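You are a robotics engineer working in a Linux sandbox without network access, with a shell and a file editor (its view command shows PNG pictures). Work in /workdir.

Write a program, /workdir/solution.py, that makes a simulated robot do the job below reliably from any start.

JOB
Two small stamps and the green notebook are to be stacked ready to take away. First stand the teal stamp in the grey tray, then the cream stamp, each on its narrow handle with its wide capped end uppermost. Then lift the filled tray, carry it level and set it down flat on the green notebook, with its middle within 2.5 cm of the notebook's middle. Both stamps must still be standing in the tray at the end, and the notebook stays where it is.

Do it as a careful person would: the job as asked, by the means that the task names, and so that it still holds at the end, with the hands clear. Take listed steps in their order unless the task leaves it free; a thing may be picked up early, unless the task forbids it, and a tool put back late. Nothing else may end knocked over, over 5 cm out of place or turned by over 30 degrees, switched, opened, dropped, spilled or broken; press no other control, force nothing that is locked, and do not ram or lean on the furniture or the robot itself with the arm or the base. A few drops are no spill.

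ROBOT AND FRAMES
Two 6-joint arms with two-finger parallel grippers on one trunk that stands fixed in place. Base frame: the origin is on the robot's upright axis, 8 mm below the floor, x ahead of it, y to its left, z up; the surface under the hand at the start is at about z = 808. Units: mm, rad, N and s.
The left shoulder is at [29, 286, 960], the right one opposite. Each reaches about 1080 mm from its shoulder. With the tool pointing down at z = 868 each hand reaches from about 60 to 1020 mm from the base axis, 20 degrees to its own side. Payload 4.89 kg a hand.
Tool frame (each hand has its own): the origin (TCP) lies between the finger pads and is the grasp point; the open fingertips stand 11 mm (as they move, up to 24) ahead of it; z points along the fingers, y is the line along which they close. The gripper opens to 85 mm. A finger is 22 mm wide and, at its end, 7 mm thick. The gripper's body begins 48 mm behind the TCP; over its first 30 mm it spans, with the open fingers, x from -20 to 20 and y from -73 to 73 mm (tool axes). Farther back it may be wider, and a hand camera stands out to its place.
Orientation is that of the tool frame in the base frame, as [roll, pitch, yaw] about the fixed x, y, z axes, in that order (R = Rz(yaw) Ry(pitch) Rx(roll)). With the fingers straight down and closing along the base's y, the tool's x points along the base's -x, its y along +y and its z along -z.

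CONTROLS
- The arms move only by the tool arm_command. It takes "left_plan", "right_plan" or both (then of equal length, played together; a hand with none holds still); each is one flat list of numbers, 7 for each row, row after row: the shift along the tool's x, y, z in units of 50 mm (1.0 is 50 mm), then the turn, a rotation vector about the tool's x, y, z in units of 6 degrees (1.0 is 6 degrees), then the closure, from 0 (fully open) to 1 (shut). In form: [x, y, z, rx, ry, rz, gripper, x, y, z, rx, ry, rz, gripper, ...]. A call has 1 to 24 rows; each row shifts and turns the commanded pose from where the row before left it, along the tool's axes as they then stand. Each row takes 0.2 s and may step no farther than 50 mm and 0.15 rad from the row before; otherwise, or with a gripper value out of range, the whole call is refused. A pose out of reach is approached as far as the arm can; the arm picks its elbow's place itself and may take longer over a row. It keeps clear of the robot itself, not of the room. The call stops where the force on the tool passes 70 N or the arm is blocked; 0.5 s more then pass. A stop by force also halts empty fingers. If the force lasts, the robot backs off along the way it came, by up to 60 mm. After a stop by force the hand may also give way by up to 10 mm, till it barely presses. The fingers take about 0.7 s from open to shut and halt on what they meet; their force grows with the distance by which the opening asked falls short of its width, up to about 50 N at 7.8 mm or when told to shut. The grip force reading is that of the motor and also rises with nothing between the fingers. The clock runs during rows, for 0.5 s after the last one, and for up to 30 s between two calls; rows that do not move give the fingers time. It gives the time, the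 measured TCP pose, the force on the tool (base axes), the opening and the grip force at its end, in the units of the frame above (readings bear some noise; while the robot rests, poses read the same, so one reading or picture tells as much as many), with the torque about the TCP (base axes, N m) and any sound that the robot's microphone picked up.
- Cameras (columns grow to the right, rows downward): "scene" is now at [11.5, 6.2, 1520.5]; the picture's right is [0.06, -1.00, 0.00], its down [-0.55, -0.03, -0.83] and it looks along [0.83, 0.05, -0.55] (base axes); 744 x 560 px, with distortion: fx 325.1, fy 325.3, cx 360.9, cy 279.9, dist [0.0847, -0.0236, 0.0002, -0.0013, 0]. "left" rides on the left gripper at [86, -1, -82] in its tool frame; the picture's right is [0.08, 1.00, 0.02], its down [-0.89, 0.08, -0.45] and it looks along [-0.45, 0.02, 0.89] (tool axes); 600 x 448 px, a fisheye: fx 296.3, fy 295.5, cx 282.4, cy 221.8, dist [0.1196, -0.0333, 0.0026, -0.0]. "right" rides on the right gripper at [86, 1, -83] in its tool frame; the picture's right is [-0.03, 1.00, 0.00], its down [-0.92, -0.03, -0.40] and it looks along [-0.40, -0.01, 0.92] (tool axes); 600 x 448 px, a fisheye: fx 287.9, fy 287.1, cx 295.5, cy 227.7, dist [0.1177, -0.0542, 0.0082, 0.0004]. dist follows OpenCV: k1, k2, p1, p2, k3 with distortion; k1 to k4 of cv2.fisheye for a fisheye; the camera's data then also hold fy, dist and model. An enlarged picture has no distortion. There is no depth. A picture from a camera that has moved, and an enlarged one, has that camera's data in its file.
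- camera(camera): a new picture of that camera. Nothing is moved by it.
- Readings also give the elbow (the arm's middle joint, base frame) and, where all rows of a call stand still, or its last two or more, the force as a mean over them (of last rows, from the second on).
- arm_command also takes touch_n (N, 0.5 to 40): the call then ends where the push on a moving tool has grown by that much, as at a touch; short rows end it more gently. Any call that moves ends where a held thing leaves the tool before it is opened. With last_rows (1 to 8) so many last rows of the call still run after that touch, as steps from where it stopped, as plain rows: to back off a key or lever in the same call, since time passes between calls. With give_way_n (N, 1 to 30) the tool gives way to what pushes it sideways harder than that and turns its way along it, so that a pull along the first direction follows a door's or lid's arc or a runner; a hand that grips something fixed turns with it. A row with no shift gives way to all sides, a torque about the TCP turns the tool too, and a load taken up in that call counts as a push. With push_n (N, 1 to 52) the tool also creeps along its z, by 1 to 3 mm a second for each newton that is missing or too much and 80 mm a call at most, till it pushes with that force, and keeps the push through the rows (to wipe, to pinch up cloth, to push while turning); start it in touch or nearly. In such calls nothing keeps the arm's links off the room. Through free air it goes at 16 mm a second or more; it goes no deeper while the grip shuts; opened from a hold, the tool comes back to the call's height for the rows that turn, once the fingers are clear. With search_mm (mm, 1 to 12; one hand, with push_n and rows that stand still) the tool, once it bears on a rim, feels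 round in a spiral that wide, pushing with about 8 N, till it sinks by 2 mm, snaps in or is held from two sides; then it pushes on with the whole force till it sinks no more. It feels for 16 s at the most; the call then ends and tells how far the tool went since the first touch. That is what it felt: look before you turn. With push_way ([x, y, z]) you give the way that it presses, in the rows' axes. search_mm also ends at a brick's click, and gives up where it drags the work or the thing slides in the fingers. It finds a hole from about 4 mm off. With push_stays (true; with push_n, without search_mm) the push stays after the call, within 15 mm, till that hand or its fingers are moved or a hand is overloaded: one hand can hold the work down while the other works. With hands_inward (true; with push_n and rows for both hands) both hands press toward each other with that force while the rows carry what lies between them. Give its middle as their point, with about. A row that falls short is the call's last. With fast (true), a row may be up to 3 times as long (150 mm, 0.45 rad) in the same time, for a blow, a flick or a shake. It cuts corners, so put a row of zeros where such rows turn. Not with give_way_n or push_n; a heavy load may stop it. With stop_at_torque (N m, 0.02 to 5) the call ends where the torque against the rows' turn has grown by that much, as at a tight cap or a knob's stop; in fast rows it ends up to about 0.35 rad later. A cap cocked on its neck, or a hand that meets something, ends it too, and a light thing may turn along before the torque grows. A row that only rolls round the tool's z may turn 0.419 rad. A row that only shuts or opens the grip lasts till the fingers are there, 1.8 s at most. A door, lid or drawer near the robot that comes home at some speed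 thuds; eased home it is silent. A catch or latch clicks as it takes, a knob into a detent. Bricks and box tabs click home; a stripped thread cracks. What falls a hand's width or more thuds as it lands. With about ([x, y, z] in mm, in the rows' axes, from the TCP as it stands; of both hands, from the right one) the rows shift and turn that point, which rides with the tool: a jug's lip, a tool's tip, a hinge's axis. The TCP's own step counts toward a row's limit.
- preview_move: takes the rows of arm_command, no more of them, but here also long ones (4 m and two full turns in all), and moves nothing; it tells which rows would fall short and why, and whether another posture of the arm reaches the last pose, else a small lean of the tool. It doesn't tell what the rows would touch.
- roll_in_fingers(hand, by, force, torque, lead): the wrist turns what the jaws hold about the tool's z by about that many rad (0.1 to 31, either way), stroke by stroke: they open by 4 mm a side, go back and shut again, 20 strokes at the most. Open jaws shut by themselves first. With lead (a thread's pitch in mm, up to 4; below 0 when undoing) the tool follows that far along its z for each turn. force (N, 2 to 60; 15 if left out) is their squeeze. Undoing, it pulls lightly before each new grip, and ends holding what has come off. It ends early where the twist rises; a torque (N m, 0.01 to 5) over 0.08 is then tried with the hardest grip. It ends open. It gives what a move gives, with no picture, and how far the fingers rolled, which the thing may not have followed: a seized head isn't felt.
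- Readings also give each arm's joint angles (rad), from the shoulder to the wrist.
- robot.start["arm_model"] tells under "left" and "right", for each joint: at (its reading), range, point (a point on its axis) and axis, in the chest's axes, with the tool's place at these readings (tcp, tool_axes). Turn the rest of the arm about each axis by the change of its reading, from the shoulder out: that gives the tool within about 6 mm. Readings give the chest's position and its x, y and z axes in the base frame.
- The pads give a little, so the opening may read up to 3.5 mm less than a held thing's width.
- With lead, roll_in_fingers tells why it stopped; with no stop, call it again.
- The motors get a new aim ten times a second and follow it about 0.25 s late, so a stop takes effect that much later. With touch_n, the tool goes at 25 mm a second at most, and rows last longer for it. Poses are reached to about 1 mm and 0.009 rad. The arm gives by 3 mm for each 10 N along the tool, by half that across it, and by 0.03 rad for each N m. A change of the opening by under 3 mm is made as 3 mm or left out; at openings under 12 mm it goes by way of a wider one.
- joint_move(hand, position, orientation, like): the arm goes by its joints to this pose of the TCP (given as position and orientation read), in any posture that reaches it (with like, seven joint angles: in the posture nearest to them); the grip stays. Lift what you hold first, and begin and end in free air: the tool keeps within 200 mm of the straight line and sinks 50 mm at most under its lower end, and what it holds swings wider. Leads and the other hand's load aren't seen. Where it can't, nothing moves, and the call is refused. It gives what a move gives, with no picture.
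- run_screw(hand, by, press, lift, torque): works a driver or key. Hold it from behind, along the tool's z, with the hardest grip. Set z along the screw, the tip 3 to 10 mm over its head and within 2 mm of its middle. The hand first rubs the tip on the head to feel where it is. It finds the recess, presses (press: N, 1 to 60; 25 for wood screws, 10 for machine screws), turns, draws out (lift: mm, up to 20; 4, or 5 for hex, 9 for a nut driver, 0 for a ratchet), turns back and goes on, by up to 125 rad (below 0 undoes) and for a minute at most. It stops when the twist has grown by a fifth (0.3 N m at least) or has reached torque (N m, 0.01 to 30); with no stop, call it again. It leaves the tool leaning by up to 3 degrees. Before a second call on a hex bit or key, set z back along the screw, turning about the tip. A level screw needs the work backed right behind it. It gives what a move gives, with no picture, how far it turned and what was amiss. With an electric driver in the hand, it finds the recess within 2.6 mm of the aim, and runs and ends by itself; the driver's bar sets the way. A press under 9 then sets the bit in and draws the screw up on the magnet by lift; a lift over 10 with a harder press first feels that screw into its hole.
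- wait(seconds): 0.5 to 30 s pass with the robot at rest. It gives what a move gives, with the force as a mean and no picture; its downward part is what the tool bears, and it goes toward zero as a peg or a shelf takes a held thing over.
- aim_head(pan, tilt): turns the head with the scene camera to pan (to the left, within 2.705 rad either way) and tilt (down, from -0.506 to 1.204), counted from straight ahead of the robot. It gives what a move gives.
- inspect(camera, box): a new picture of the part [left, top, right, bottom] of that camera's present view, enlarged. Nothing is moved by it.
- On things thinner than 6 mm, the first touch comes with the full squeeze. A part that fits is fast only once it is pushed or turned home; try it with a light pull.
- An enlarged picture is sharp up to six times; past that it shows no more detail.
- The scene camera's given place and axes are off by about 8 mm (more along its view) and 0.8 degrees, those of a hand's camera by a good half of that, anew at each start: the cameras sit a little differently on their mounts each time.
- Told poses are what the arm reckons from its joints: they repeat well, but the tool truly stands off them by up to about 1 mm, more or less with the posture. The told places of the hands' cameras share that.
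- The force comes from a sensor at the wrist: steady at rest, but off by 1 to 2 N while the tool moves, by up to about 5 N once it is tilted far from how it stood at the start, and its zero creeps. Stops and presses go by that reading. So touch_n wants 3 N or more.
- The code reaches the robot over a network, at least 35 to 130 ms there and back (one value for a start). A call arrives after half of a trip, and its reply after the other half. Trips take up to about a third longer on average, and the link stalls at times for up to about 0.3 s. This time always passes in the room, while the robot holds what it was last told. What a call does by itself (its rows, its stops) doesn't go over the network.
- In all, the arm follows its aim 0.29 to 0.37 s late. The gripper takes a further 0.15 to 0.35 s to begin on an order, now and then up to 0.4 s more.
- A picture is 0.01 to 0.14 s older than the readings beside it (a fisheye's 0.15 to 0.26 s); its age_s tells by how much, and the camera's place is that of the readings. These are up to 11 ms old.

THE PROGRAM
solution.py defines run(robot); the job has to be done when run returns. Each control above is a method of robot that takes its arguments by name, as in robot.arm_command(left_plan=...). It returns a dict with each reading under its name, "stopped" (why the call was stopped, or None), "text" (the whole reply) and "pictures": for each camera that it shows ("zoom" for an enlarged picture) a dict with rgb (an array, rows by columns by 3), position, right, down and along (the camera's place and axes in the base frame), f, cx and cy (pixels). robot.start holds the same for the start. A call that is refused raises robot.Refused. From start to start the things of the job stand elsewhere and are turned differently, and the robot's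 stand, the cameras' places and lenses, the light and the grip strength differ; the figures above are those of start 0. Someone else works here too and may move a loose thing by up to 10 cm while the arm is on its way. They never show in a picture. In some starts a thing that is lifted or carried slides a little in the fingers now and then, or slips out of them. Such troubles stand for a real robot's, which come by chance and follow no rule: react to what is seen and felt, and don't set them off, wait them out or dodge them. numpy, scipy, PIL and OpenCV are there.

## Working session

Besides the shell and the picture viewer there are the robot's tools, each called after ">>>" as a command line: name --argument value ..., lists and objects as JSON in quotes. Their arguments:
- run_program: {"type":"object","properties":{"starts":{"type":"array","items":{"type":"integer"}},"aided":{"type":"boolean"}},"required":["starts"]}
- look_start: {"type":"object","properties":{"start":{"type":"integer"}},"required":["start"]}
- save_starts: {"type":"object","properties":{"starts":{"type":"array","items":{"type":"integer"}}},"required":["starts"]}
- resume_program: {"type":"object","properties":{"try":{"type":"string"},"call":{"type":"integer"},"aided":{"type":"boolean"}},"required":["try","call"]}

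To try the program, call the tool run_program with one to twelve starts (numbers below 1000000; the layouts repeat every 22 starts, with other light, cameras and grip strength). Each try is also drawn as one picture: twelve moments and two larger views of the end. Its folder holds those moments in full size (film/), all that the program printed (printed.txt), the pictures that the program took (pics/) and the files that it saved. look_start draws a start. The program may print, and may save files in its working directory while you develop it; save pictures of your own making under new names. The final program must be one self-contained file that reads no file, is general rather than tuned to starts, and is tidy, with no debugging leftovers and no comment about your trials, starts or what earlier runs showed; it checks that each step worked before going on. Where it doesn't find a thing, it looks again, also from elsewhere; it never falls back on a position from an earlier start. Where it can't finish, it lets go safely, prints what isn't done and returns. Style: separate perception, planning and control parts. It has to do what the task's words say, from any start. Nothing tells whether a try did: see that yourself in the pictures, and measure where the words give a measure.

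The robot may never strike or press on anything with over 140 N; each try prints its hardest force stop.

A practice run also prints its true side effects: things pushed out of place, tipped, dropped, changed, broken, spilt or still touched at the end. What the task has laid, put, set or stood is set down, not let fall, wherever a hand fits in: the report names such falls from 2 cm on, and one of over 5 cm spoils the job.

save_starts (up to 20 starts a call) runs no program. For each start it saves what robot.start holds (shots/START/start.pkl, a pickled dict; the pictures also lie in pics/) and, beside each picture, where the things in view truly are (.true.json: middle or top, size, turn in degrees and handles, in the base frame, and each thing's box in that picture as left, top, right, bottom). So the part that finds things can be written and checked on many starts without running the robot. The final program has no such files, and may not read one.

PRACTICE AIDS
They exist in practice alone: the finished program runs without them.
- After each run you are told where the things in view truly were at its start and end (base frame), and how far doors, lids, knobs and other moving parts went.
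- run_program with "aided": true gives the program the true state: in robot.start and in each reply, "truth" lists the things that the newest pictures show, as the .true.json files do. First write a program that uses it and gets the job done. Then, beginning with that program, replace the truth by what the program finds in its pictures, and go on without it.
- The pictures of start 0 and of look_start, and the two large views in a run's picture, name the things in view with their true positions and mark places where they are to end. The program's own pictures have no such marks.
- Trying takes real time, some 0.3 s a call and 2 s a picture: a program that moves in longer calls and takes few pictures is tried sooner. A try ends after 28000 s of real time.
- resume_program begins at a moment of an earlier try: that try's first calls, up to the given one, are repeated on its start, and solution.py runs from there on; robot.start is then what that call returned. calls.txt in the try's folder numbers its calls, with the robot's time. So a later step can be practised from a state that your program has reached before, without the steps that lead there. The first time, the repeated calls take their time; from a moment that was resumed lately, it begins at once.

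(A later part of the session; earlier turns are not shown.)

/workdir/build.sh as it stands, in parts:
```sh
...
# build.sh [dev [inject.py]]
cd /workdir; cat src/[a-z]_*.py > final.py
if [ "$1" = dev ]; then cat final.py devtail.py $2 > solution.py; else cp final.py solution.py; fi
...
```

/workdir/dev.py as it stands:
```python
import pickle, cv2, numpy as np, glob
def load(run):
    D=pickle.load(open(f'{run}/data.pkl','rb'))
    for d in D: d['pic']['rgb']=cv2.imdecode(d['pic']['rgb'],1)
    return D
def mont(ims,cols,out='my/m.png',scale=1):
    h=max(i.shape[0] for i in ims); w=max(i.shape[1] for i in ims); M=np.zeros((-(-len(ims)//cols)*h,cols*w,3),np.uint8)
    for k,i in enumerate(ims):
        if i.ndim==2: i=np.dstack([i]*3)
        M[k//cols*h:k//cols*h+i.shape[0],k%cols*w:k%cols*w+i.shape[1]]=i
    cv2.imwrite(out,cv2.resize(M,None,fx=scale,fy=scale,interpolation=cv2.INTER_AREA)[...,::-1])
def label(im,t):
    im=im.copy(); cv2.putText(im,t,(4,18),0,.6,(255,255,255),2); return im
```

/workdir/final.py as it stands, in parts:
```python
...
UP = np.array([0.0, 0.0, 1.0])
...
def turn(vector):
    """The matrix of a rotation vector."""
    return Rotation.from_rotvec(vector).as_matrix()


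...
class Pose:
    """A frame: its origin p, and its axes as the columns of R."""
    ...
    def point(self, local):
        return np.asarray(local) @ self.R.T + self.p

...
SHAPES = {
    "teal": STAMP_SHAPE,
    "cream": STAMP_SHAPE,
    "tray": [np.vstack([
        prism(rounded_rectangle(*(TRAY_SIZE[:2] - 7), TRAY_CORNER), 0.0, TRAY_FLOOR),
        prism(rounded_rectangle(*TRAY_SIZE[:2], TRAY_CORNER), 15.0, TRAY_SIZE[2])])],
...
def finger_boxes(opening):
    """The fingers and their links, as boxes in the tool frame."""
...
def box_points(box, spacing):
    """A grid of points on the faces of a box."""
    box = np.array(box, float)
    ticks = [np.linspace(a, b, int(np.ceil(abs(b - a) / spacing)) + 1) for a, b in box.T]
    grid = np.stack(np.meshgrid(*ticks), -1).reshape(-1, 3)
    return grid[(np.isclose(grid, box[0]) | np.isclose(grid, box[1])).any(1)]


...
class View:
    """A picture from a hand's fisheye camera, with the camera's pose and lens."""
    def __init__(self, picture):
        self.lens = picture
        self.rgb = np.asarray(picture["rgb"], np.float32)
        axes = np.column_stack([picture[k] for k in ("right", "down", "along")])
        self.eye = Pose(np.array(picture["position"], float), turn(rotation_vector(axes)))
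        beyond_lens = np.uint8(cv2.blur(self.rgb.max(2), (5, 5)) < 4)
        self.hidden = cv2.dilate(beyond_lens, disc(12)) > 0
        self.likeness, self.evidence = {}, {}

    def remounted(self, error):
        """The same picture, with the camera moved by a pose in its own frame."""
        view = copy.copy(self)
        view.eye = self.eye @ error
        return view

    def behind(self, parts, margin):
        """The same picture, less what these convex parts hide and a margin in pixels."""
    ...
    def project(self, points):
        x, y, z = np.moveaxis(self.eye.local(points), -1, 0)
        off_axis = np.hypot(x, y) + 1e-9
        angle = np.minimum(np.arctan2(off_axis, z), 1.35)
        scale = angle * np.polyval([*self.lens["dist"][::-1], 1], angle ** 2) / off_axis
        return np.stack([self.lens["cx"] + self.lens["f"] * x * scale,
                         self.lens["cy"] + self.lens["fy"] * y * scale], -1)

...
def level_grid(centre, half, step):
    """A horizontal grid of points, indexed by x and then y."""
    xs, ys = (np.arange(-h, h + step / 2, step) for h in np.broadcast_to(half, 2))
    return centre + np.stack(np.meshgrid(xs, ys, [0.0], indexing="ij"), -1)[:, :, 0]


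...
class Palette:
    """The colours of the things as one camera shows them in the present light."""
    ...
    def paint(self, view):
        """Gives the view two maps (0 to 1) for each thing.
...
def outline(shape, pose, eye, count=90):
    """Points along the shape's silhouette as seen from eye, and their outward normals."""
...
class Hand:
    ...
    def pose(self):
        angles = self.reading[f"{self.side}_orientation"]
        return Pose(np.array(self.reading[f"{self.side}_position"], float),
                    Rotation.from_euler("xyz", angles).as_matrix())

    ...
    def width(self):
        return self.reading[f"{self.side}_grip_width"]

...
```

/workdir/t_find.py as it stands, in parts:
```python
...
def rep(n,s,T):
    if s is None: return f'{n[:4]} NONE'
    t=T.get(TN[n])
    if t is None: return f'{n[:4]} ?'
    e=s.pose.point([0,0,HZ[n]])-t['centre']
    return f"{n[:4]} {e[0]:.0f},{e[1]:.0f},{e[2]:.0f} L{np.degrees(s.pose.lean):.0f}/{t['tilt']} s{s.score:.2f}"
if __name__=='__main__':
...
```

>>> run_program --starts '[13,14,15,16,17,18,19,20,21,23,24,25]' --aided true

```text
start 13: the program ran to its end; ended at 160 s after 103 calls; force stops 0; side effects: none; picture: runs/009_start13/film.png
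truly, at the start (base frame, mm): teal stamp middle [601.0, -58.0, 817.0], turned -84.0 degrees; grey stamp tray top [641.0, 170.0, 805.0], turned -99.0 degrees; cream stamp middle [611.0, -156.0, 817.0], turned -72.0 degrees; grey stamp tray middle [641.0, 170.0, 812.0], turned -99.0 degrees; green notebook middle [941.0, 21.0, 807.0], turned -101.0 degrees; cream stamp cap middle [611.0, -156.0, 831.0], turned -72.0 degrees; violet ink pad lid middle [769.0, -401.0, 813.0], turned to -0.0 degrees (shut 0.0, open 178.0); violet ink pad middle [769.0, -402.0, 806.0], turned -77.0 degrees; stamped sheet middle [812.0, -236.0, 801.0], its own corners [[720.0, -124.0, 803.0], [703.0, -336.0, 801.0], [908.0, -349.0, 804.0], [919.0, -135.0, 801.0]], 100% lying open; teal stamp cap middle [601.0, -58.0, 831.0], turned -84.0 degrees; pink stamp middle [895.0, -483.0, 820.0], turned -22.0 degrees; pink stamp cap middle [895.0, -483.0, 806.0], turned -22.0 degrees
truly, at the end (base frame, mm): teal stamp middle [973.0, 4.0, 834.0], turned -63.0 degrees; grey stamp tray top [940.0, 18.0, 818.0], turned -101.0 degrees; cream stamp middle [904.0, 17.0, 834.0], turned -47.0 degrees; grey stamp tray middle [940.0, 18.0, 825.0], turned -101.0 degrees; green notebook middle [941.0, 21.0, 807.0], turned -101.0 degrees
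truly, parts that move: violet ink pad lid turns from 0 (shut) to 178 (open) degrees: -0 at the start, -0 to -0 on the way, -0 at the end; red ink pad lid turns from 0 (shut) to 178 (open) degrees: -0 at the start, -0 to -0 on the way, -0 at the end

start 14: the program ran to its end; ended at 140 s after 79 calls; force stops 0; side effects: none; picture: runs/009_start14/film.png
truly, at the start (base frame, mm): teal stamp middle [649.0, -22.0, 807.0], turned -84.0 degrees; grey stamp tray top [758.0, 223.0, 795.0], turned -92.0 degrees; cream stamp middle [660.0, -133.0, 807.0], turned -91.0 degrees; grey stamp tray middle [758.0, 223.0, 802.0], turned -92.0 degrees; green notebook middle [1005.0, 154.0, 797.0], turned -19.0 degrees; cream stamp cap middle [660.0, -133.0, 821.0], turned -91.0 degrees; teal stamp cap middle [649.0, -22.0, 821.0], turned -84.0 degrees
truly, at the end (base frame, mm): teal stamp middle [1043.0, 168.0, 824.0], turned -15.0 degrees; grey stamp tray top [1011.0, 151.0, 808.0], turned -47.0 degrees; cream stamp middle [990.0, 121.0, 824.0], turned -15.0 degrees; grey stamp tray middle [1011.0, 151.0, 815.0], turned -47.0 degrees; green notebook middle [1005.0, 154.0, 797.0], turned -19.0 degrees
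truly, parts that move: violet ink pad lid turns from 0 (shut) to 178 (open) degrees: -0 at the start, -0 to -0 on the way, -0 at the end; red ink pad lid turns from 0 (shut) to 178 (open) degrees: -0 at the start, -0 to -0 on the way, -0 at the end

start 15: the program ran to its end; ended at 142 s after 78 calls; force stops 0; side effects: none; picture: runs/009_start15/film.png
truly, at the start (base frame, mm): teal stamp middle [598.0, -90.0, 812.0], turned -99.0 degrees; grey stamp tray top [703.0, 52.0, 800.0], turned -107.0 degrees; cream stamp middle [590.0, -190.0, 812.0], turned -76.0 degrees; grey stamp tray middle [703.0, 52.0, 807.0], turned -107.0 degrees; green notebook middle [1005.0, -14.0, 802.0], turned 146.0 degrees; cream stamp cap middle [590.0, -190.0, 826.0], turned -76.0 degrees; teal stamp cap middle [598.0, -90.0, 826.0], turned -99.0 degrees; stamped sheet middle [798.0, -292.0, 796.0], its own corners [[710.0, -177.0, 798.0], [686.0, -389.0, 796.0], [890.0, -409.0, 799.0], [909.0, -195.0, 796.0]], 100% lying open; blank white sheet middle [829.0, 381.0, 796.0], its own corners [[757.0, 487.0, 798.0], [753.0, 277.0, 799.0], [901.0, 274.0, 796.0], [905.0, 484.0, 796.0]], 100% lying open
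truly, at the end (base frame, mm): teal stamp middle [1036.0, -31.0, 829.0], turned -82.0 degrees; grey stamp tray top [1005.0, -13.0, 813.0], turned -107.0 degrees; cream stamp middle [968.0, -10.0, 829.0], turned -53.0 degrees; grey stamp tray middle [1005.0, -13.0, 820.0], turned -107.0 degrees; green notebook middle [1005.0, -14.0, 802.0], turned 146.0 degrees
truly, parts that move: violet ink pad lid turns from 0 (shut) to 178 (open) degrees: -0 at the start, -0 to -0 on the way, -0 at the end; red ink pad lid turns from 0 (shut) to 178 (open) degrees: -0 at the start, -0 to -0 on the way, -0 at the end

start 16: the program ran to its end; ended at 155 s after 88 calls; force stops 0; side effects: none; picture: runs/009_start16/film.png
truly, at the start (base frame, mm): teal stamp middle [678.0, -72.0, 817.0], turned -95.0 degrees; grey stamp tray top [824.0, 228.0, 805.0], turned -103.0 degrees; cream stamp middle [681.0, -166.0, 817.0], turned -89.0 degrees; grey stamp tray middle [824.0, 228.0, 812.0], turned -103.0 degrees; green notebook middle [865.0, 6.0, 807.0], turned 50.0 degrees; cream stamp cap middle [681.0, -166.0, 831.0], turned -89.0 degrees; teal stamp cap middle [678.0, -72.0, 831.0], turned -95.0 degrees; violet ink pad lid middle [772.0, -413.0, 813.0], turned to -0.0 degrees (shut 0.0, open 178.0); violet ink pad middle [773.0, -413.0, 806.0], turned -73.0 degrees; stamped sheet middle [881.0, -244.0, 801.0], its own corners [[790.0, -132.0, 803.0], [772.0, -344.0, 801.0], [976.0, -359.0, 804.0], [989.0, -145.0, 801.0]], 100% lying open
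truly, at the end (base frame, mm): teal stamp middle [889.0, -22.0, 834.0], turned -106.0 degrees; grey stamp tray top [866.0, 7.0, 818.0], turned -130.0 degrees; cream stamp middle [833.0, 24.0, 834.0], turned -94.0 degrees; grey stamp tray middle [866.0, 7.0, 825.0], turned -130.0 degrees; green notebook middle [865.0, 6.0, 807.0], turned 50.0 degrees
truly, parts that move: violet ink pad lid turns from 0 (shut) to 178 (open) degrees: -0 at the start, -0 to -0 on the way, -0 at the end; red ink pad lid turns from 0 (shut) to 178 (open) degrees: -0 at the start, -0 to -0 on the way, -0 at the end

start 17: the program ran to its end; ended at 180 s after 115 calls; force stops 0; side effects: none; picture: runs/009_start17/film.png
truly, at the start (base frame, mm): teal stamp middle [638.0, -109.0, 820.0], turned -99.0 degrees; grey stamp tray top [600.0, 81.0, 808.0], turned -74.0 degrees; cream stamp middle [641.0, -202.0, 820.0], turned -100.0 degrees; grey stamp tray middle [600.0, 81.0, 815.0], turned -74.0 degrees; green notebook middle [928.0, 52.0, 810.0], turned 84.0 degrees; cream stamp cap middle [641.0, -202.0, 834.0], turned -100.0 degrees; teal stamp cap middle [638.0, -109.0, 834.0], turned -99.0 degrees; blank white sheet middle [856.0, 379.0, 804.0], its own corners [[780.0, 482.0, 807.0], [785.0, 273.0, 807.0], [933.0, 276.0, 804.0], [928.0, 486.0, 804.0]], 100% lying open
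truly, at the end (base frame, mm): teal stamp middle [963.0, 42.0, 837.0], turned -74.0 degrees; grey stamp tray top [928.0, 54.0, 821.0], turned -97.0 degrees; cream stamp middle [892.0, 50.0, 837.0], turned -70.0 degrees; grey stamp tray middle [928.0, 54.0, 828.0], turned -97.0 degrees; green notebook middle [928.0, 52.0, 810.0], turned 84.0 degrees
truly, parts that move: violet ink pad lid turns from 0 (shut) to 178 (open) degrees: -0 at the start, -0 to -0 on the way, -0 at the end; red ink pad lid turns from 0 (shut) to 178 (open) degrees: -0 at the start, -0 to -0 on the way, -0 at the end
Stopping: the notebook could not be made out.

start 18: the program ran to its end; ended at 92 s after 58 calls; force stops 0; side effects: none; picture: runs/009_start18/film.png
truly, at the start (base frame, mm): teal stamp middle [614.0, -54.0, 818.0], turned -79.0 degrees; grey stamp tray top [545.0, 271.0, 806.0], turned -95.0 degrees; cream stamp middle [617.0, -156.0, 818.0], turned -86.0 degrees; grey stamp tray middle [545.0, 271.0, 813.0], turned -95.0 degrees; green notebook middle [830.0, 0.0, 808.0], turned 1.0 degrees; cream stamp cap middle [617.0, -156.0, 832.0], turned -86.0 degrees; teal stamp cap middle [614.0, -54.0, 832.0], turned -79.0 degrees; stamped sheet middle [826.0, -244.0, 802.0], its own corners [[733.0, -133.0, 804.0], [718.0, -345.0, 802.0], [923.0, -357.0, 805.0], [932.0, -142.0, 802.0]], 100% lying open; violet ink pad lid middle [757.0, -417.0, 814.0], turned to -0.0 degrees (shut 0.0, open 178.0); violet ink pad middle [756.0, -418.0, 807.0], turned -142.0 degrees; blank white sheet middle [826.0, 430.0, 802.0], its own corners [[749.0, 533.0, 805.0], [754.0, 323.0, 805.0], [902.0, 327.0, 802.0], [897.0, 537.0, 802.0]], 100% lying open
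truly, at the end (base frame, mm): teal stamp middle [614.0, -54.0, 818.0], turned -79.0 degrees; grey stamp tray top [545.0, 271.0, 806.0], turned -95.0 degrees; cream stamp middle [617.0, -156.0, 818.0], turned -86.0 degrees; grey stamp tray middle [545.0, 271.0, 813.0], turned -95.0 degrees; green notebook middle [830.0, 0.0, 808.0], turned 1.0 degrees
truly, parts that move: violet ink pad lid turns from 0 (shut) to 178 (open) degrees: -0 at the start, -0 to -0 on the way, -0 at the end; red ink pad lid turns from 0 (shut) to 178 (open) degrees: -0 at the start, -0 to -0 on the way, -0 at the end
Stopping: the tray could not be made out.
Not done: stand the teal stamp in the tray.
Not done: stand the cream stamp in the tray.
Not done: set the filled tray on the notebook.

start 19: the program ran to its end; ended at 152 s after 79 calls; force stops 0; side effects: none; picture: runs/009_start19/film.png
truly, at the start (base frame, mm): teal stamp middle [626.0, -56.0, 823.0], turned -84.0 degrees; grey stamp tray top [594.0, 238.0, 811.0], turned -74.0 degrees; cream stamp middle [634.0, -158.0, 823.0], turned -92.0 degrees; grey stamp tray middle [594.0, 238.0, 818.0], turned -74.0 degrees; green notebook middle [897.0, 95.0, 813.0], turned 140.0 degrees; cream stamp cap middle [634.0, -158.0, 837.0], turned -92.0 degrees; teal stamp cap middle [626.0, -56.0, 837.0], turned -84.0 degrees; blank white sheet middle [797.0, 452.0, 807.0], its own corners [[714.0, 550.0, 809.0], [733.0, 341.0, 810.0], [881.0, 354.0, 807.0], [862.0, 563.0, 807.0]], 100% lying open; stamped sheet middle [841.0, -220.0, 807.0], its own corners [[741.0, -116.0, 809.0], [740.0, -328.0, 807.0], [945.0, -326.0, 810.0], [941.0, -112.0, 807.0]], 100% lying open; red ink pad lid middle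 [939.0, 423.0, 819.0], turned to -0.0 degrees (shut 0.0, open 178.0); red ink pad middle [939.0, 422.0, 812.0], turned -82.0 degrees; violet ink pad lid middle [845.0, -411.0, 819.0], turned to -0.0 degrees (shut 0.0, open 178.0); violet ink pad middle [845.0, -412.0, 812.0], turned -113.0 degrees
truly, at the end (base frame, mm): teal stamp middle [922.0, 121.0, 840.0], turned -4.0 degrees; grey stamp tray top [893.0, 99.0, 824.0], turned -39.0 degrees; cream stamp middle [876.0, 66.0, 840.0], turned -6.0 degrees; grey stamp tray middle [893.0, 99.0, 831.0], turned -39.0 degrees; green notebook middle [897.0, 95.0, 813.0], turned 140.0 degrees
truly, parts that move: red ink pad lid turns from 0 (shut) to 178 (open) degrees: -0 at the start, -0 to -0 on the way, -0 at the end; violet ink pad lid turns from 0 (shut) to 178 (open) degrees: -0 at the start, -0 to -0 on the way, -0 at the end

start 20: the program ran to its end; ended at 170 s after 107 calls; force stops 0; side effects: none; picture: runs/009_start20/film.png
truly, at the start (base frame, mm): teal stamp middle [604.0, -49.0, 823.0], turned -80.0 degrees; grey stamp tray top [514.0, 107.0, 811.0], turned -98.0 degrees; cream stamp middle [624.0, -155.0, 823.0], turned -105.0 degrees; grey stamp tray middle [514.0, 107.0, 818.0], turned -98.0 degrees; green notebook middle [839.0, 6.0, 814.0], turned 28.0 degrees; cream stamp cap middle [624.0, -155.0, 837.0], turned -105.0 degrees; teal stamp cap middle [604.0, -49.0, 837.0], turned -80.0 degrees; violet ink pad lid middle [733.0, -418.0, 819.0], turned to -0.0 degrees (shut 0.0, open 178.0); blank white sheet middle [809.0, 437.0, 808.0], its own corners [[731.0, 538.0, 810.0], [740.0, 329.0, 811.0], [888.0, 335.0, 808.0], [878.0, 545.0, 808.0]],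 100% lying open; violet ink pad middle [733.0, -419.0, 812.0], turned -108.0 degrees; stamped sheet middle [823.0, -237.0, 808.0], its own corners [[728.0, -128.0, 810.0], [718.0, -340.0, 808.0], [923.0, -347.0, 811.0], [928.0, -133.0, 808.0]], 100% lying open
truly, at the end (base frame, mm): teal stamp middle [859.0, -25.0, 840.0], turned -104.0 degrees; grey stamp tray top [845.0, 8.0, 824.0], turned -143.0 degrees; cream stamp middle [816.0, 33.0, 840.0], turned -123.0 degrees; grey stamp tray middle [845.0, 8.0, 831.0], turned -143.0 degrees; green notebook middle [839.0, 6.0, 814.0], turned 28.0 degrees
truly, parts that move: violet ink pad lid turns from 0 (shut) to 178 (open) degrees: -0 at the start, -0 to -0 on the way, -0 at the end; red ink pad lid turns from 0 (shut) to 178 (open) degrees: -0 at the start, -0 to -0 on the way, -0 at the end

start 21: the program ran to its end; ended at 138 s after 78 calls; force stops 0; side effects: none; picture: runs/009_start21/film.png
truly, at the start (base frame, mm): teal stamp middle [655.0, 7.0, 819.0], turned -88.0 degrees; grey stamp tray top [718.0, 214.0, 807.0], turned -78.0 degrees; cream stamp middle [660.0, -111.0, 819.0], turned -75.0 degrees; grey stamp tray middle [718.0, 214.0, 814.0], turned -78.0 degrees; green notebook middle [968.0, 181.0, 810.0], turned -177.0 degrees; cream stamp cap middle [660.0, -111.0, 833.0], turned -75.0 degrees; teal stamp cap middle [655.0, 7.0, 833.0], turned -88.0 degrees; stamped sheet middle [876.0, -147.0, 804.0], its own corners [[769.0, -51.0, 806.0], [784.0, -263.0, 804.0], [988.0, -246.0, 807.0], [968.0, -32.0, 804.0]], 100% lying open; violet ink pad lid middle [812.0, -387.0, 815.0], turned to -0.0 degrees (shut 0.0, open 178.0); violet ink pad middle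 [812.0, -388.0, 809.0], turned -88.0 degrees; blank white sheet middle [785.0, 520.0, 804.0], its own corners [[695.0, 612.0, 806.0], [729.0, 405.0, 807.0], [875.0, 428.0, 804.0], [841.0, 635.0, 804.0]], 100% lying open
truly, at the end (base frame, mm): teal stamp middle [993.0, 206.0, 836.0], turned -6.0 degrees; grey stamp tray top [968.0, 182.0, 820.0], turned -32.0 degrees; cream stamp middle [954.0, 146.0, 836.0], turned 15.0 degrees; grey stamp tray middle [968.0, 182.0, 827.0], turned -32.0 degrees; green notebook middle [968.0, 181.0, 810.0], turned -177.0 degrees
truly, parts that move: violet ink pad lid turns from 0 (shut) to 178 (open) degrees: -0 at the start, -0 to -0 on the way, -0 at the end; red ink pad lid turns from 0 (shut) to 178 (open) degrees: -0 at the start, -0 to -0 on the way, -0 at the end

start 23: the program ran to its end; ended at 218 s after 155 calls; force stops 0; side effects: none; picture: runs/009_start23/film.png
truly, at the start (base frame, mm): teal stamp middle [599.0, -83.0, 822.0], turned -85.0 degrees; grey stamp tray top [802.0, 132.0, 810.0], turned -82.0 degrees; cream stamp middle [600.0, -174.0, 822.0], turned -116.0 degrees; grey stamp tray middle [802.0, 132.0, 817.0], turned -82.0 degrees; green notebook middle [1005.0, 39.0, 813.0], turned -105.0 degrees; cream stamp cap middle [600.0, -174.0, 836.0], turned -116.0 degrees; teal stamp cap middle [599.0, -83.0, 836.0], turned -85.0 degrees; blank white sheet middle [852.0, 397.0, 807.0], its own corners [[785.0, 507.0, 809.0], [771.0, 297.0, 810.0], [919.0, 288.0, 807.0], [932.0, 498.0, 807.0]], 100% lying open; stamped sheet middle [792.0, -273.0, 807.0], its own corners [[709.0, -155.0, 809.0], [676.0, -365.0, 807.0], [879.0, -395.0, 810.0], [907.0, -182.0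, 807.0]], 100% lying open
truly, at the end (base frame, mm): teal stamp middle [1035.0, 20.0, 839.0], turned -67.0 degrees; grey stamp tray top [1002.0, 37.0, 823.0], turned -104.0 degrees; cream stamp middle [967.0, 38.0, 839.0], turned -92.0 degrees; grey stamp tray middle [1002.0, 37.0, 830.0], turned -104.0 degrees; green notebook middle [1005.0, 39.0, 813.0], turned -105.0 degrees
truly, parts that move: red ink pad lid turns from 0 (shut) to 178 (open) degrees: -0 at the start, -0 to -0 on the way, -0 at the end; violet ink pad lid turns from 0 (shut) to 178 (open) degrees: -0 at the start, -0 to -0 on the way, -0 at the end
Stopping: the notebook could not be made out.

start 24: the program ran to its end; ended at 152 s after 80 calls; force stops 0; side effects: none; picture: runs/009_start24/film.png
truly, at the start (base frame, mm): teal stamp middle [624.0, -47.0, 810.0], turned -102.0 degrees; grey stamp tray top [532.0, 245.0, 798.0], turned -81.0 degrees; cream stamp middle [628.0, -125.0, 810.0], turned -74.0 degrees; grey stamp tray middle [532.0, 245.0, 805.0], turned -81.0 degrees; green notebook middle [909.0, 36.0, 801.0], turned 112.0 degrees; cream stamp cap middle [628.0, -125.0, 824.0], turned -74.0 degrees; teal stamp cap middle [624.0, -47.0, 824.0], turned -102.0 degrees; stamped sheet middle [846.0, -191.0, 795.0], its own corners [[742.0, -91.0, 797.0], [750.0, -303.0, 794.0], [954.0, -293.0, 798.0], [941.0, -79.0, 794.0]], 100% lying open
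truly, at the end (base frame, mm): teal stamp middle [945.0, 42.0, 827.0], turned -51.0 degrees; grey stamp tray top [908.0, 36.0, 811.0], turned -68.0 degrees; cream stamp middle [879.0, 15.0, 827.0], turned -18.0 degrees; grey stamp tray middle [908.0, 36.0, 818.0], turned -68.0 degrees; green notebook middle [909.0, 36.0, 801.0], turned 112.0 degrees
truly, parts that move: violet ink pad lid turns from 0 (shut) to 178 (open) degrees: -0 at the start, -0 to -0 on the way, -0 at the end; red ink pad lid turns from 0 (shut) to 178 (open) degrees: -0 at the start, -0 to -0 on the way, -0 at the end

start 25: the program ran to its end; ended at 147 s after 80 calls; force stops 0; side effects: none; picture: runs/009_start25/film.png
truly, at the start (base frame, mm): teal stamp middle [666.0, -43.0, 817.0], turned -83.0 degrees; grey stamp tray top [731.0, 171.0, 805.0], turned -70.0 degrees; cream stamp middle [683.0, -154.0, 817.0], turned -94.0 degrees; grey stamp tray middle [731.0, 171.0, 812.0], turned -70.0 degrees; green notebook middle [1050.0, 72.0, 807.0], turned -21.0 degrees; cream stamp cap middle [683.0, -154.0, 831.0], turned -94.0 degrees; teal stamp cap middle [666.0, -43.0, 831.0], turned -83.0 degrees; stamped sheet middle [886.0, -214.0, 801.0], its own corners [[787.0, -109.0, 803.0], [785.0, -321.0, 801.0], [990.0, -321.0, 804.0], [987.0, -106.0, 801.0]], 100% lying open; violet ink pad lid middle [858.0, -462.0, 813.0], turned to -0.0 degrees (shut 0.0, open 178.0); violet ink pad middle [858.0, -463.0, 806.0], turned -106.0 degrees
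truly, at the end (base frame, mm): teal stamp middle [1088.0, 56.0, 834.0], turned -69.0 degrees; grey stamp tray top [1055.0, 71.0, 818.0], turned -102.0 degrees; cream stamp middle [1019.0, 70.0, 834.0], turned -73.0 degrees; grey stamp tray middle [1055.0, 71.0, 825.0], turned -102.0 degrees; green notebook middle [1050.0, 72.0, 807.0], turned -21.0 degrees
truly, parts that move: violet ink pad lid turns from 0 (shut) to 178 (open) degrees: -0 at the start, -0 to -0 on the way, -0 at the end; red ink pad lid turns from 0 (shut) to 178 (open) degrees: -0 at the start, -0 to -0 on the way, -0 at the end
```

```bash
cd /workdir && python summ.py 009
```

```text
009_start13 OK off3 nb0 tilt1 | te.87/1 g.86/1 | cr.95/2 g.99/0 | tr.96/2 g.88/1 | no.57/5 g.81/6 | none 3 t160.1  
009_start14 OK off7 nb0 tilt1 | te.90/2 g.84/2 | cr.98/2 g.99/1 | tr.90/3 g.79/2 | no.69/7 g.74/5 | none 0 t140.1  
009_start15 OK off1 nb0 tilt0 | te.90/2 g.86/1 | cr.78/1 g.97/1 | tr.88/1 g.61/2 | no.69/1 g.99/0 | none 0 t142.1  
009_start16 OK off1 nb0 tilt0 | te.56/15 g.86/1 | cr.68/17 g.99/2 | tr.86/4 g.82/2 | no.63/7 g.66/2 | none 1 t155.3  
009_start17 OK off2 nb0 tilt1 | te.89/2 g.89/2 | cr.91/2 g.99/2 | tr.93/2 g.80/2 | no.55/6 g.00/2 | none 7 t180.0 Stopping: the notebook could not be made out. 
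009_start18 FAIL off393 nb0 tilt0 | te.59/11 | cr.70/14 | tr.56/583 | no.73/4 | none 8 t91.8 Stopping: the tray could not be made out. / Not done: stand the teal stamp in the tray. / Not done: stand the cream stamp in the tray. / Not done: set the filled tray on the notebook. 
009_start19 OK off6 nb0 tilt0 | te.88/3 g.84/2 | cr.93/3 g.99/2 | tr.87/3 g.57/2 | no.58/7 g.85/1 | none 0 t152.0  
009_start20 OK off6 nb0 tilt0 | te.58/11 g.86/0 | cr.71/13 g.99/1 | tr.83/1 g.93/1 | no.59/5 g.67/1 | none 6 t170.2  
009_start21 OK off1 nb0 tilt0 | te.85/3 g.82/2 | cr.87/4 g.97/2 | tr.89/4 g.76/2 | no.65/3 g.81/3 | none 0 t137.8  
009_start23 OK off4 nb0 tilt0 | te.88/1 g.83/1 | cr.95/1 g.98/0 | tr.92/2 g.87/1 | no.59/7 g.53/6 | none 15 t217.6 Stopping: the notebook could not be made out. 
009_start24 OK off1 nb0 tilt0 | te.83/1 g.82/1 | cr.93/1 g.99/0 | tr.87/1 g.89/1 | no.66/6 g.76/1 | none 0 t151.6  
009_start25 OK off5 nb0 tilt3 | te.87/1 g.84/1 | cr.90/1 g.92/2 | tr.87/1 g.71/3 | no.69/7 g.88/6 | none 0 t147.0  
```

```bash
cd /workdir && for n in 16 18 20; do echo == $n; grep "CALIB\|FIND" runs/009_start$n/log.txt | head -9 | cut -c7-120; done; echo; grep -B1 "FIND.*notebook" runs/009_start23/log.txt | grep -v "^--" | cut -c7-110 | head -14; grep -B1 "FIND.*notebook" runs/009_start17/log.txt | grep -v "^--" | cut -c7-110 | head -8
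cat > replay.py <<'E'
from dev import *
import sys,time
exec(open('final.py').read())
TN={'teal':'teal stamp','cream':'cream stamp','tray':'grey stamp tray','notebook':'green notebook'}
HZ={'teal':16,'cream':16,'tray':11,'notebook':6.5}
def raw(d):
    r=d['reading']; c=d['cam']; tool=Pose(np.array(r[c+'_position']),Rotation.from_euler('xyz',r[c+'_orientation']).as_matrix())
    return View(d['pic']).behind([tool.point(box_points(b,12.)) for b in finger_boxes(r[c+'_grip_width'])],12)
class Run:
    def __init__(s,run):
        s.D=D=load(run); c=[d['cal'] for d in D if d.get('cal')][0]; s.m=Pose(*c[:2]); s.z=c[2]
        s.pal=Palette(raw(D[0]),level_grid(np.array([750,100,800.]),(250,400),8))
    def v(s,i): return s.pal.paint(raw(s.D[i])).remounted(s.m)
    def true(s,i,n):
        t=s.D[i]['truth'][TN[n]]; return Pose(np.array(t['centre'])-HZ[n]*UP,turn(np.radians(t['yaw']+90)*UP))
    def show(s,i,n,pose=None,key='likeness'):
        v=s.v(i); im=s.D[i]['pic']['rgb'].copy(); l=np.uint8(np.dstack([getattr(v,key)[n],getattr(v,key)[n],v.hidden*.6])*255)
        if n!='wood':
          for q in v.project(outline(SHAPES[n],pose or s.true(i,n),v.eye.p,100)[0]):
            for I in (im,l): cv2.circle(I,tuple(int(round(x)) for x in q),1,(255,0,255),-1)
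        return [label(im,f"{i} {s.D[i]['tag']}"),l]
def rep(n,s,T):
    if s is None: return f'{n[:4]} NONE'
    t=T[TN[n]]; e=s.pose.point([0,0,HZ[n]])-t['centre']
    return f"{n[:4]} {e[0]:.0f},{e[1]:.0f},{e[2]:.0f} L{np.degrees(s.pose.lean):.0f}/{t['tilt']} s{s.score:.2f}"
E
python - <<'E'
from replay import *
a=Run('runs/009_start23'); b=Run('runs/009_start18'); c=Run('runs/009_start17')
mont(a.show(19,'notebook')+a.show(20,'notebook')+c.show(19,'notebook')+b.show(0,'tray')+b.show(0,'wood')+c.show(27,'notebook'),4,scale=.75)
E
```

```text
== 16
CALIBRATE [ 1.   2.1 -6.4] [-0.04  0.12 -0.03] z 801.3 (1.1s)
FIND take_up_work.spot notebook [865, 13, 808] L0 s0.77 v0.94 err [0, 7, 1] T0 (0.2s)
FIND take_up_work.spot tray NONE (0.4s)
FIND take_up_work.spot teal [678, -61, 827] L84 s0.56 v1.00 err [0, 11, 10] T0 (0.9s)
FIND take_up_work.spot cream [687, -179, 827] L84 s0.68 v1.00 err [6, -13, 10] T0 (1.8s)
FIND take_up_work.locate.search.spot tray [826, 231, 812] L0 s0.86 v1.00 err [2, 3, 0] T0 (0.1s)
FIND take_up_work.locate.spot tray [825, 229, 811] L0 s1.00 v1.00 err [1, 1, -1] T0 (0.1s)
FIND locate.spot teal [679, -72, 817] L1 s0.88 v1.00 err [1, 0, 0] T0 (0.3s)
FIND deliver.displacement tray [825, 229, 812] L0 s0.93 v0.66 err [1, 1, 0] T0 (0.1s)
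== 18
CALIBRATE [-0.9 -4.3 -4. ] [-0.28 -0.27  0.06] z 802.0 (1.3s)
FIND take_up_work.spot notebook [834, 0, 808] L0 s0.73 v0.92 err [4, 0, 0] T0 (0.3s)
FIND take_up_work.spot tray NONE (0.4s)
FIND take_up_work.spot teal [615, -51, 829] L0 s0.59 v1.00 err [1, 3, 11] T0 (1.0s)
FIND take_up_work.spot cream [616, -148, 829] L0 s0.70 v0.95 err [-1, 8, 11] T0 (2.6s)
FIND take_up_work.locate.search.spot tray [407, -295, 813] L0 s0.58 v0.62 err [-138, -566, 0] T0 (0.1s)
FIND take_up_work.locate.spot tray NONE (0.1s)
FIND take_up_work.locate.search.spot tray NONE (0.1s)
FIND take_up_work.locate.search.spot tray [407, -295, 813] L0 s0.56 v0.64 err [-138, -566, 0] T0 (0.1s)
== 20
CALIBRATE [ -5.5  -0.5 -10. ] [ 0.09 -0.24  0.25] z 807.5 (1.1s)
FIND take_up_work.spot notebook [842, 10, 814] L0 s0.71 v0.93 err [3, 4, 0] T0 (0.2s)
FIND take_up_work.spot tray NONE (0.4s)
FIND take_up_work.spot teal [604, -47, 834] L0 s0.58 v1.00 err [0, 2, 11] T0 (0.8s)
FIND take_up_work.spot cream [623, -148, 834] L0 s0.71 v1.00 err [-1, 7, 11] T0 (2.5s)
FIND take_up_work.locate.search.spot tray NONE (0.1s)
FIND take_up_work.locate.search.spot tray NONE (0.1s)
FIND take_up_work.locate.search.spot tray NONE (0.2s)
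FIND take_up_work.locate.search.spot tray NONE (0.1s)

CALIBRATE [ -0.3   1.  -12.1] [-0.17  0.41 -0.17] z 806.3 (1.4s)
FIND take_up_work.spot notebook [1004, 40, 812] L0 s0.86 v0.72 err [-1, 1, -1] T0 (0.3s)
PIC 20
FIND locate.spot notebook NONE (0.1s)
PIC 22
FIND locate.search.spot notebook [1001, 38, 812] L0 s0.59 v1.00 err [-4, -1, -1] T0 (0.1s)
PIC 24
FIND locate.spot notebook NONE (0.1s)
PIC 26
FIND locate.search.spot notebook [1001, 38, 812] L0 s0.59 v1.00 err [-4, -1, -1] T0 (0.1s)
PIC 28
FIND locate.spot notebook [1001, 37, 812] L0 s0.61 v1.00 err [-4, -2, -1] T0 (0.1s)
GLANCE deliver.displacement notebook [1002, 34, 813] L0 s0.53 v0.46 err [-3, -5, 0] T0 (0.1s)
FIND deliver.displacement notebook [997, 35, 812] L0 s0.72 v0.47 err [-8, -4, -1] T0 (0.1s)
CALIBRATE [-1.3 -1.5  8.1] [0.16 0.29 0.18] z 803.2 (1.2s)
FIND take_up_work.spot notebook [928, 58, 809] L0 s0.79 v0.79 err [0, 6, -1] T0 (0.3s)
PIC 20
FIND locate.spot notebook [929, 56, 809] L0 s0.55 v0.86 err [1, 4, -1] T0 (0.1s)
GLANCE deliver.displacement notebook [930, 52, 810] L0 s1.00 v0.17 err [2, 0, 0] T0 (0.1s)
FIND deliver.displacement notebook NONE (0.1s)
PIC 27
FIND review.locate.spot notebook NONE (0.1s)
```

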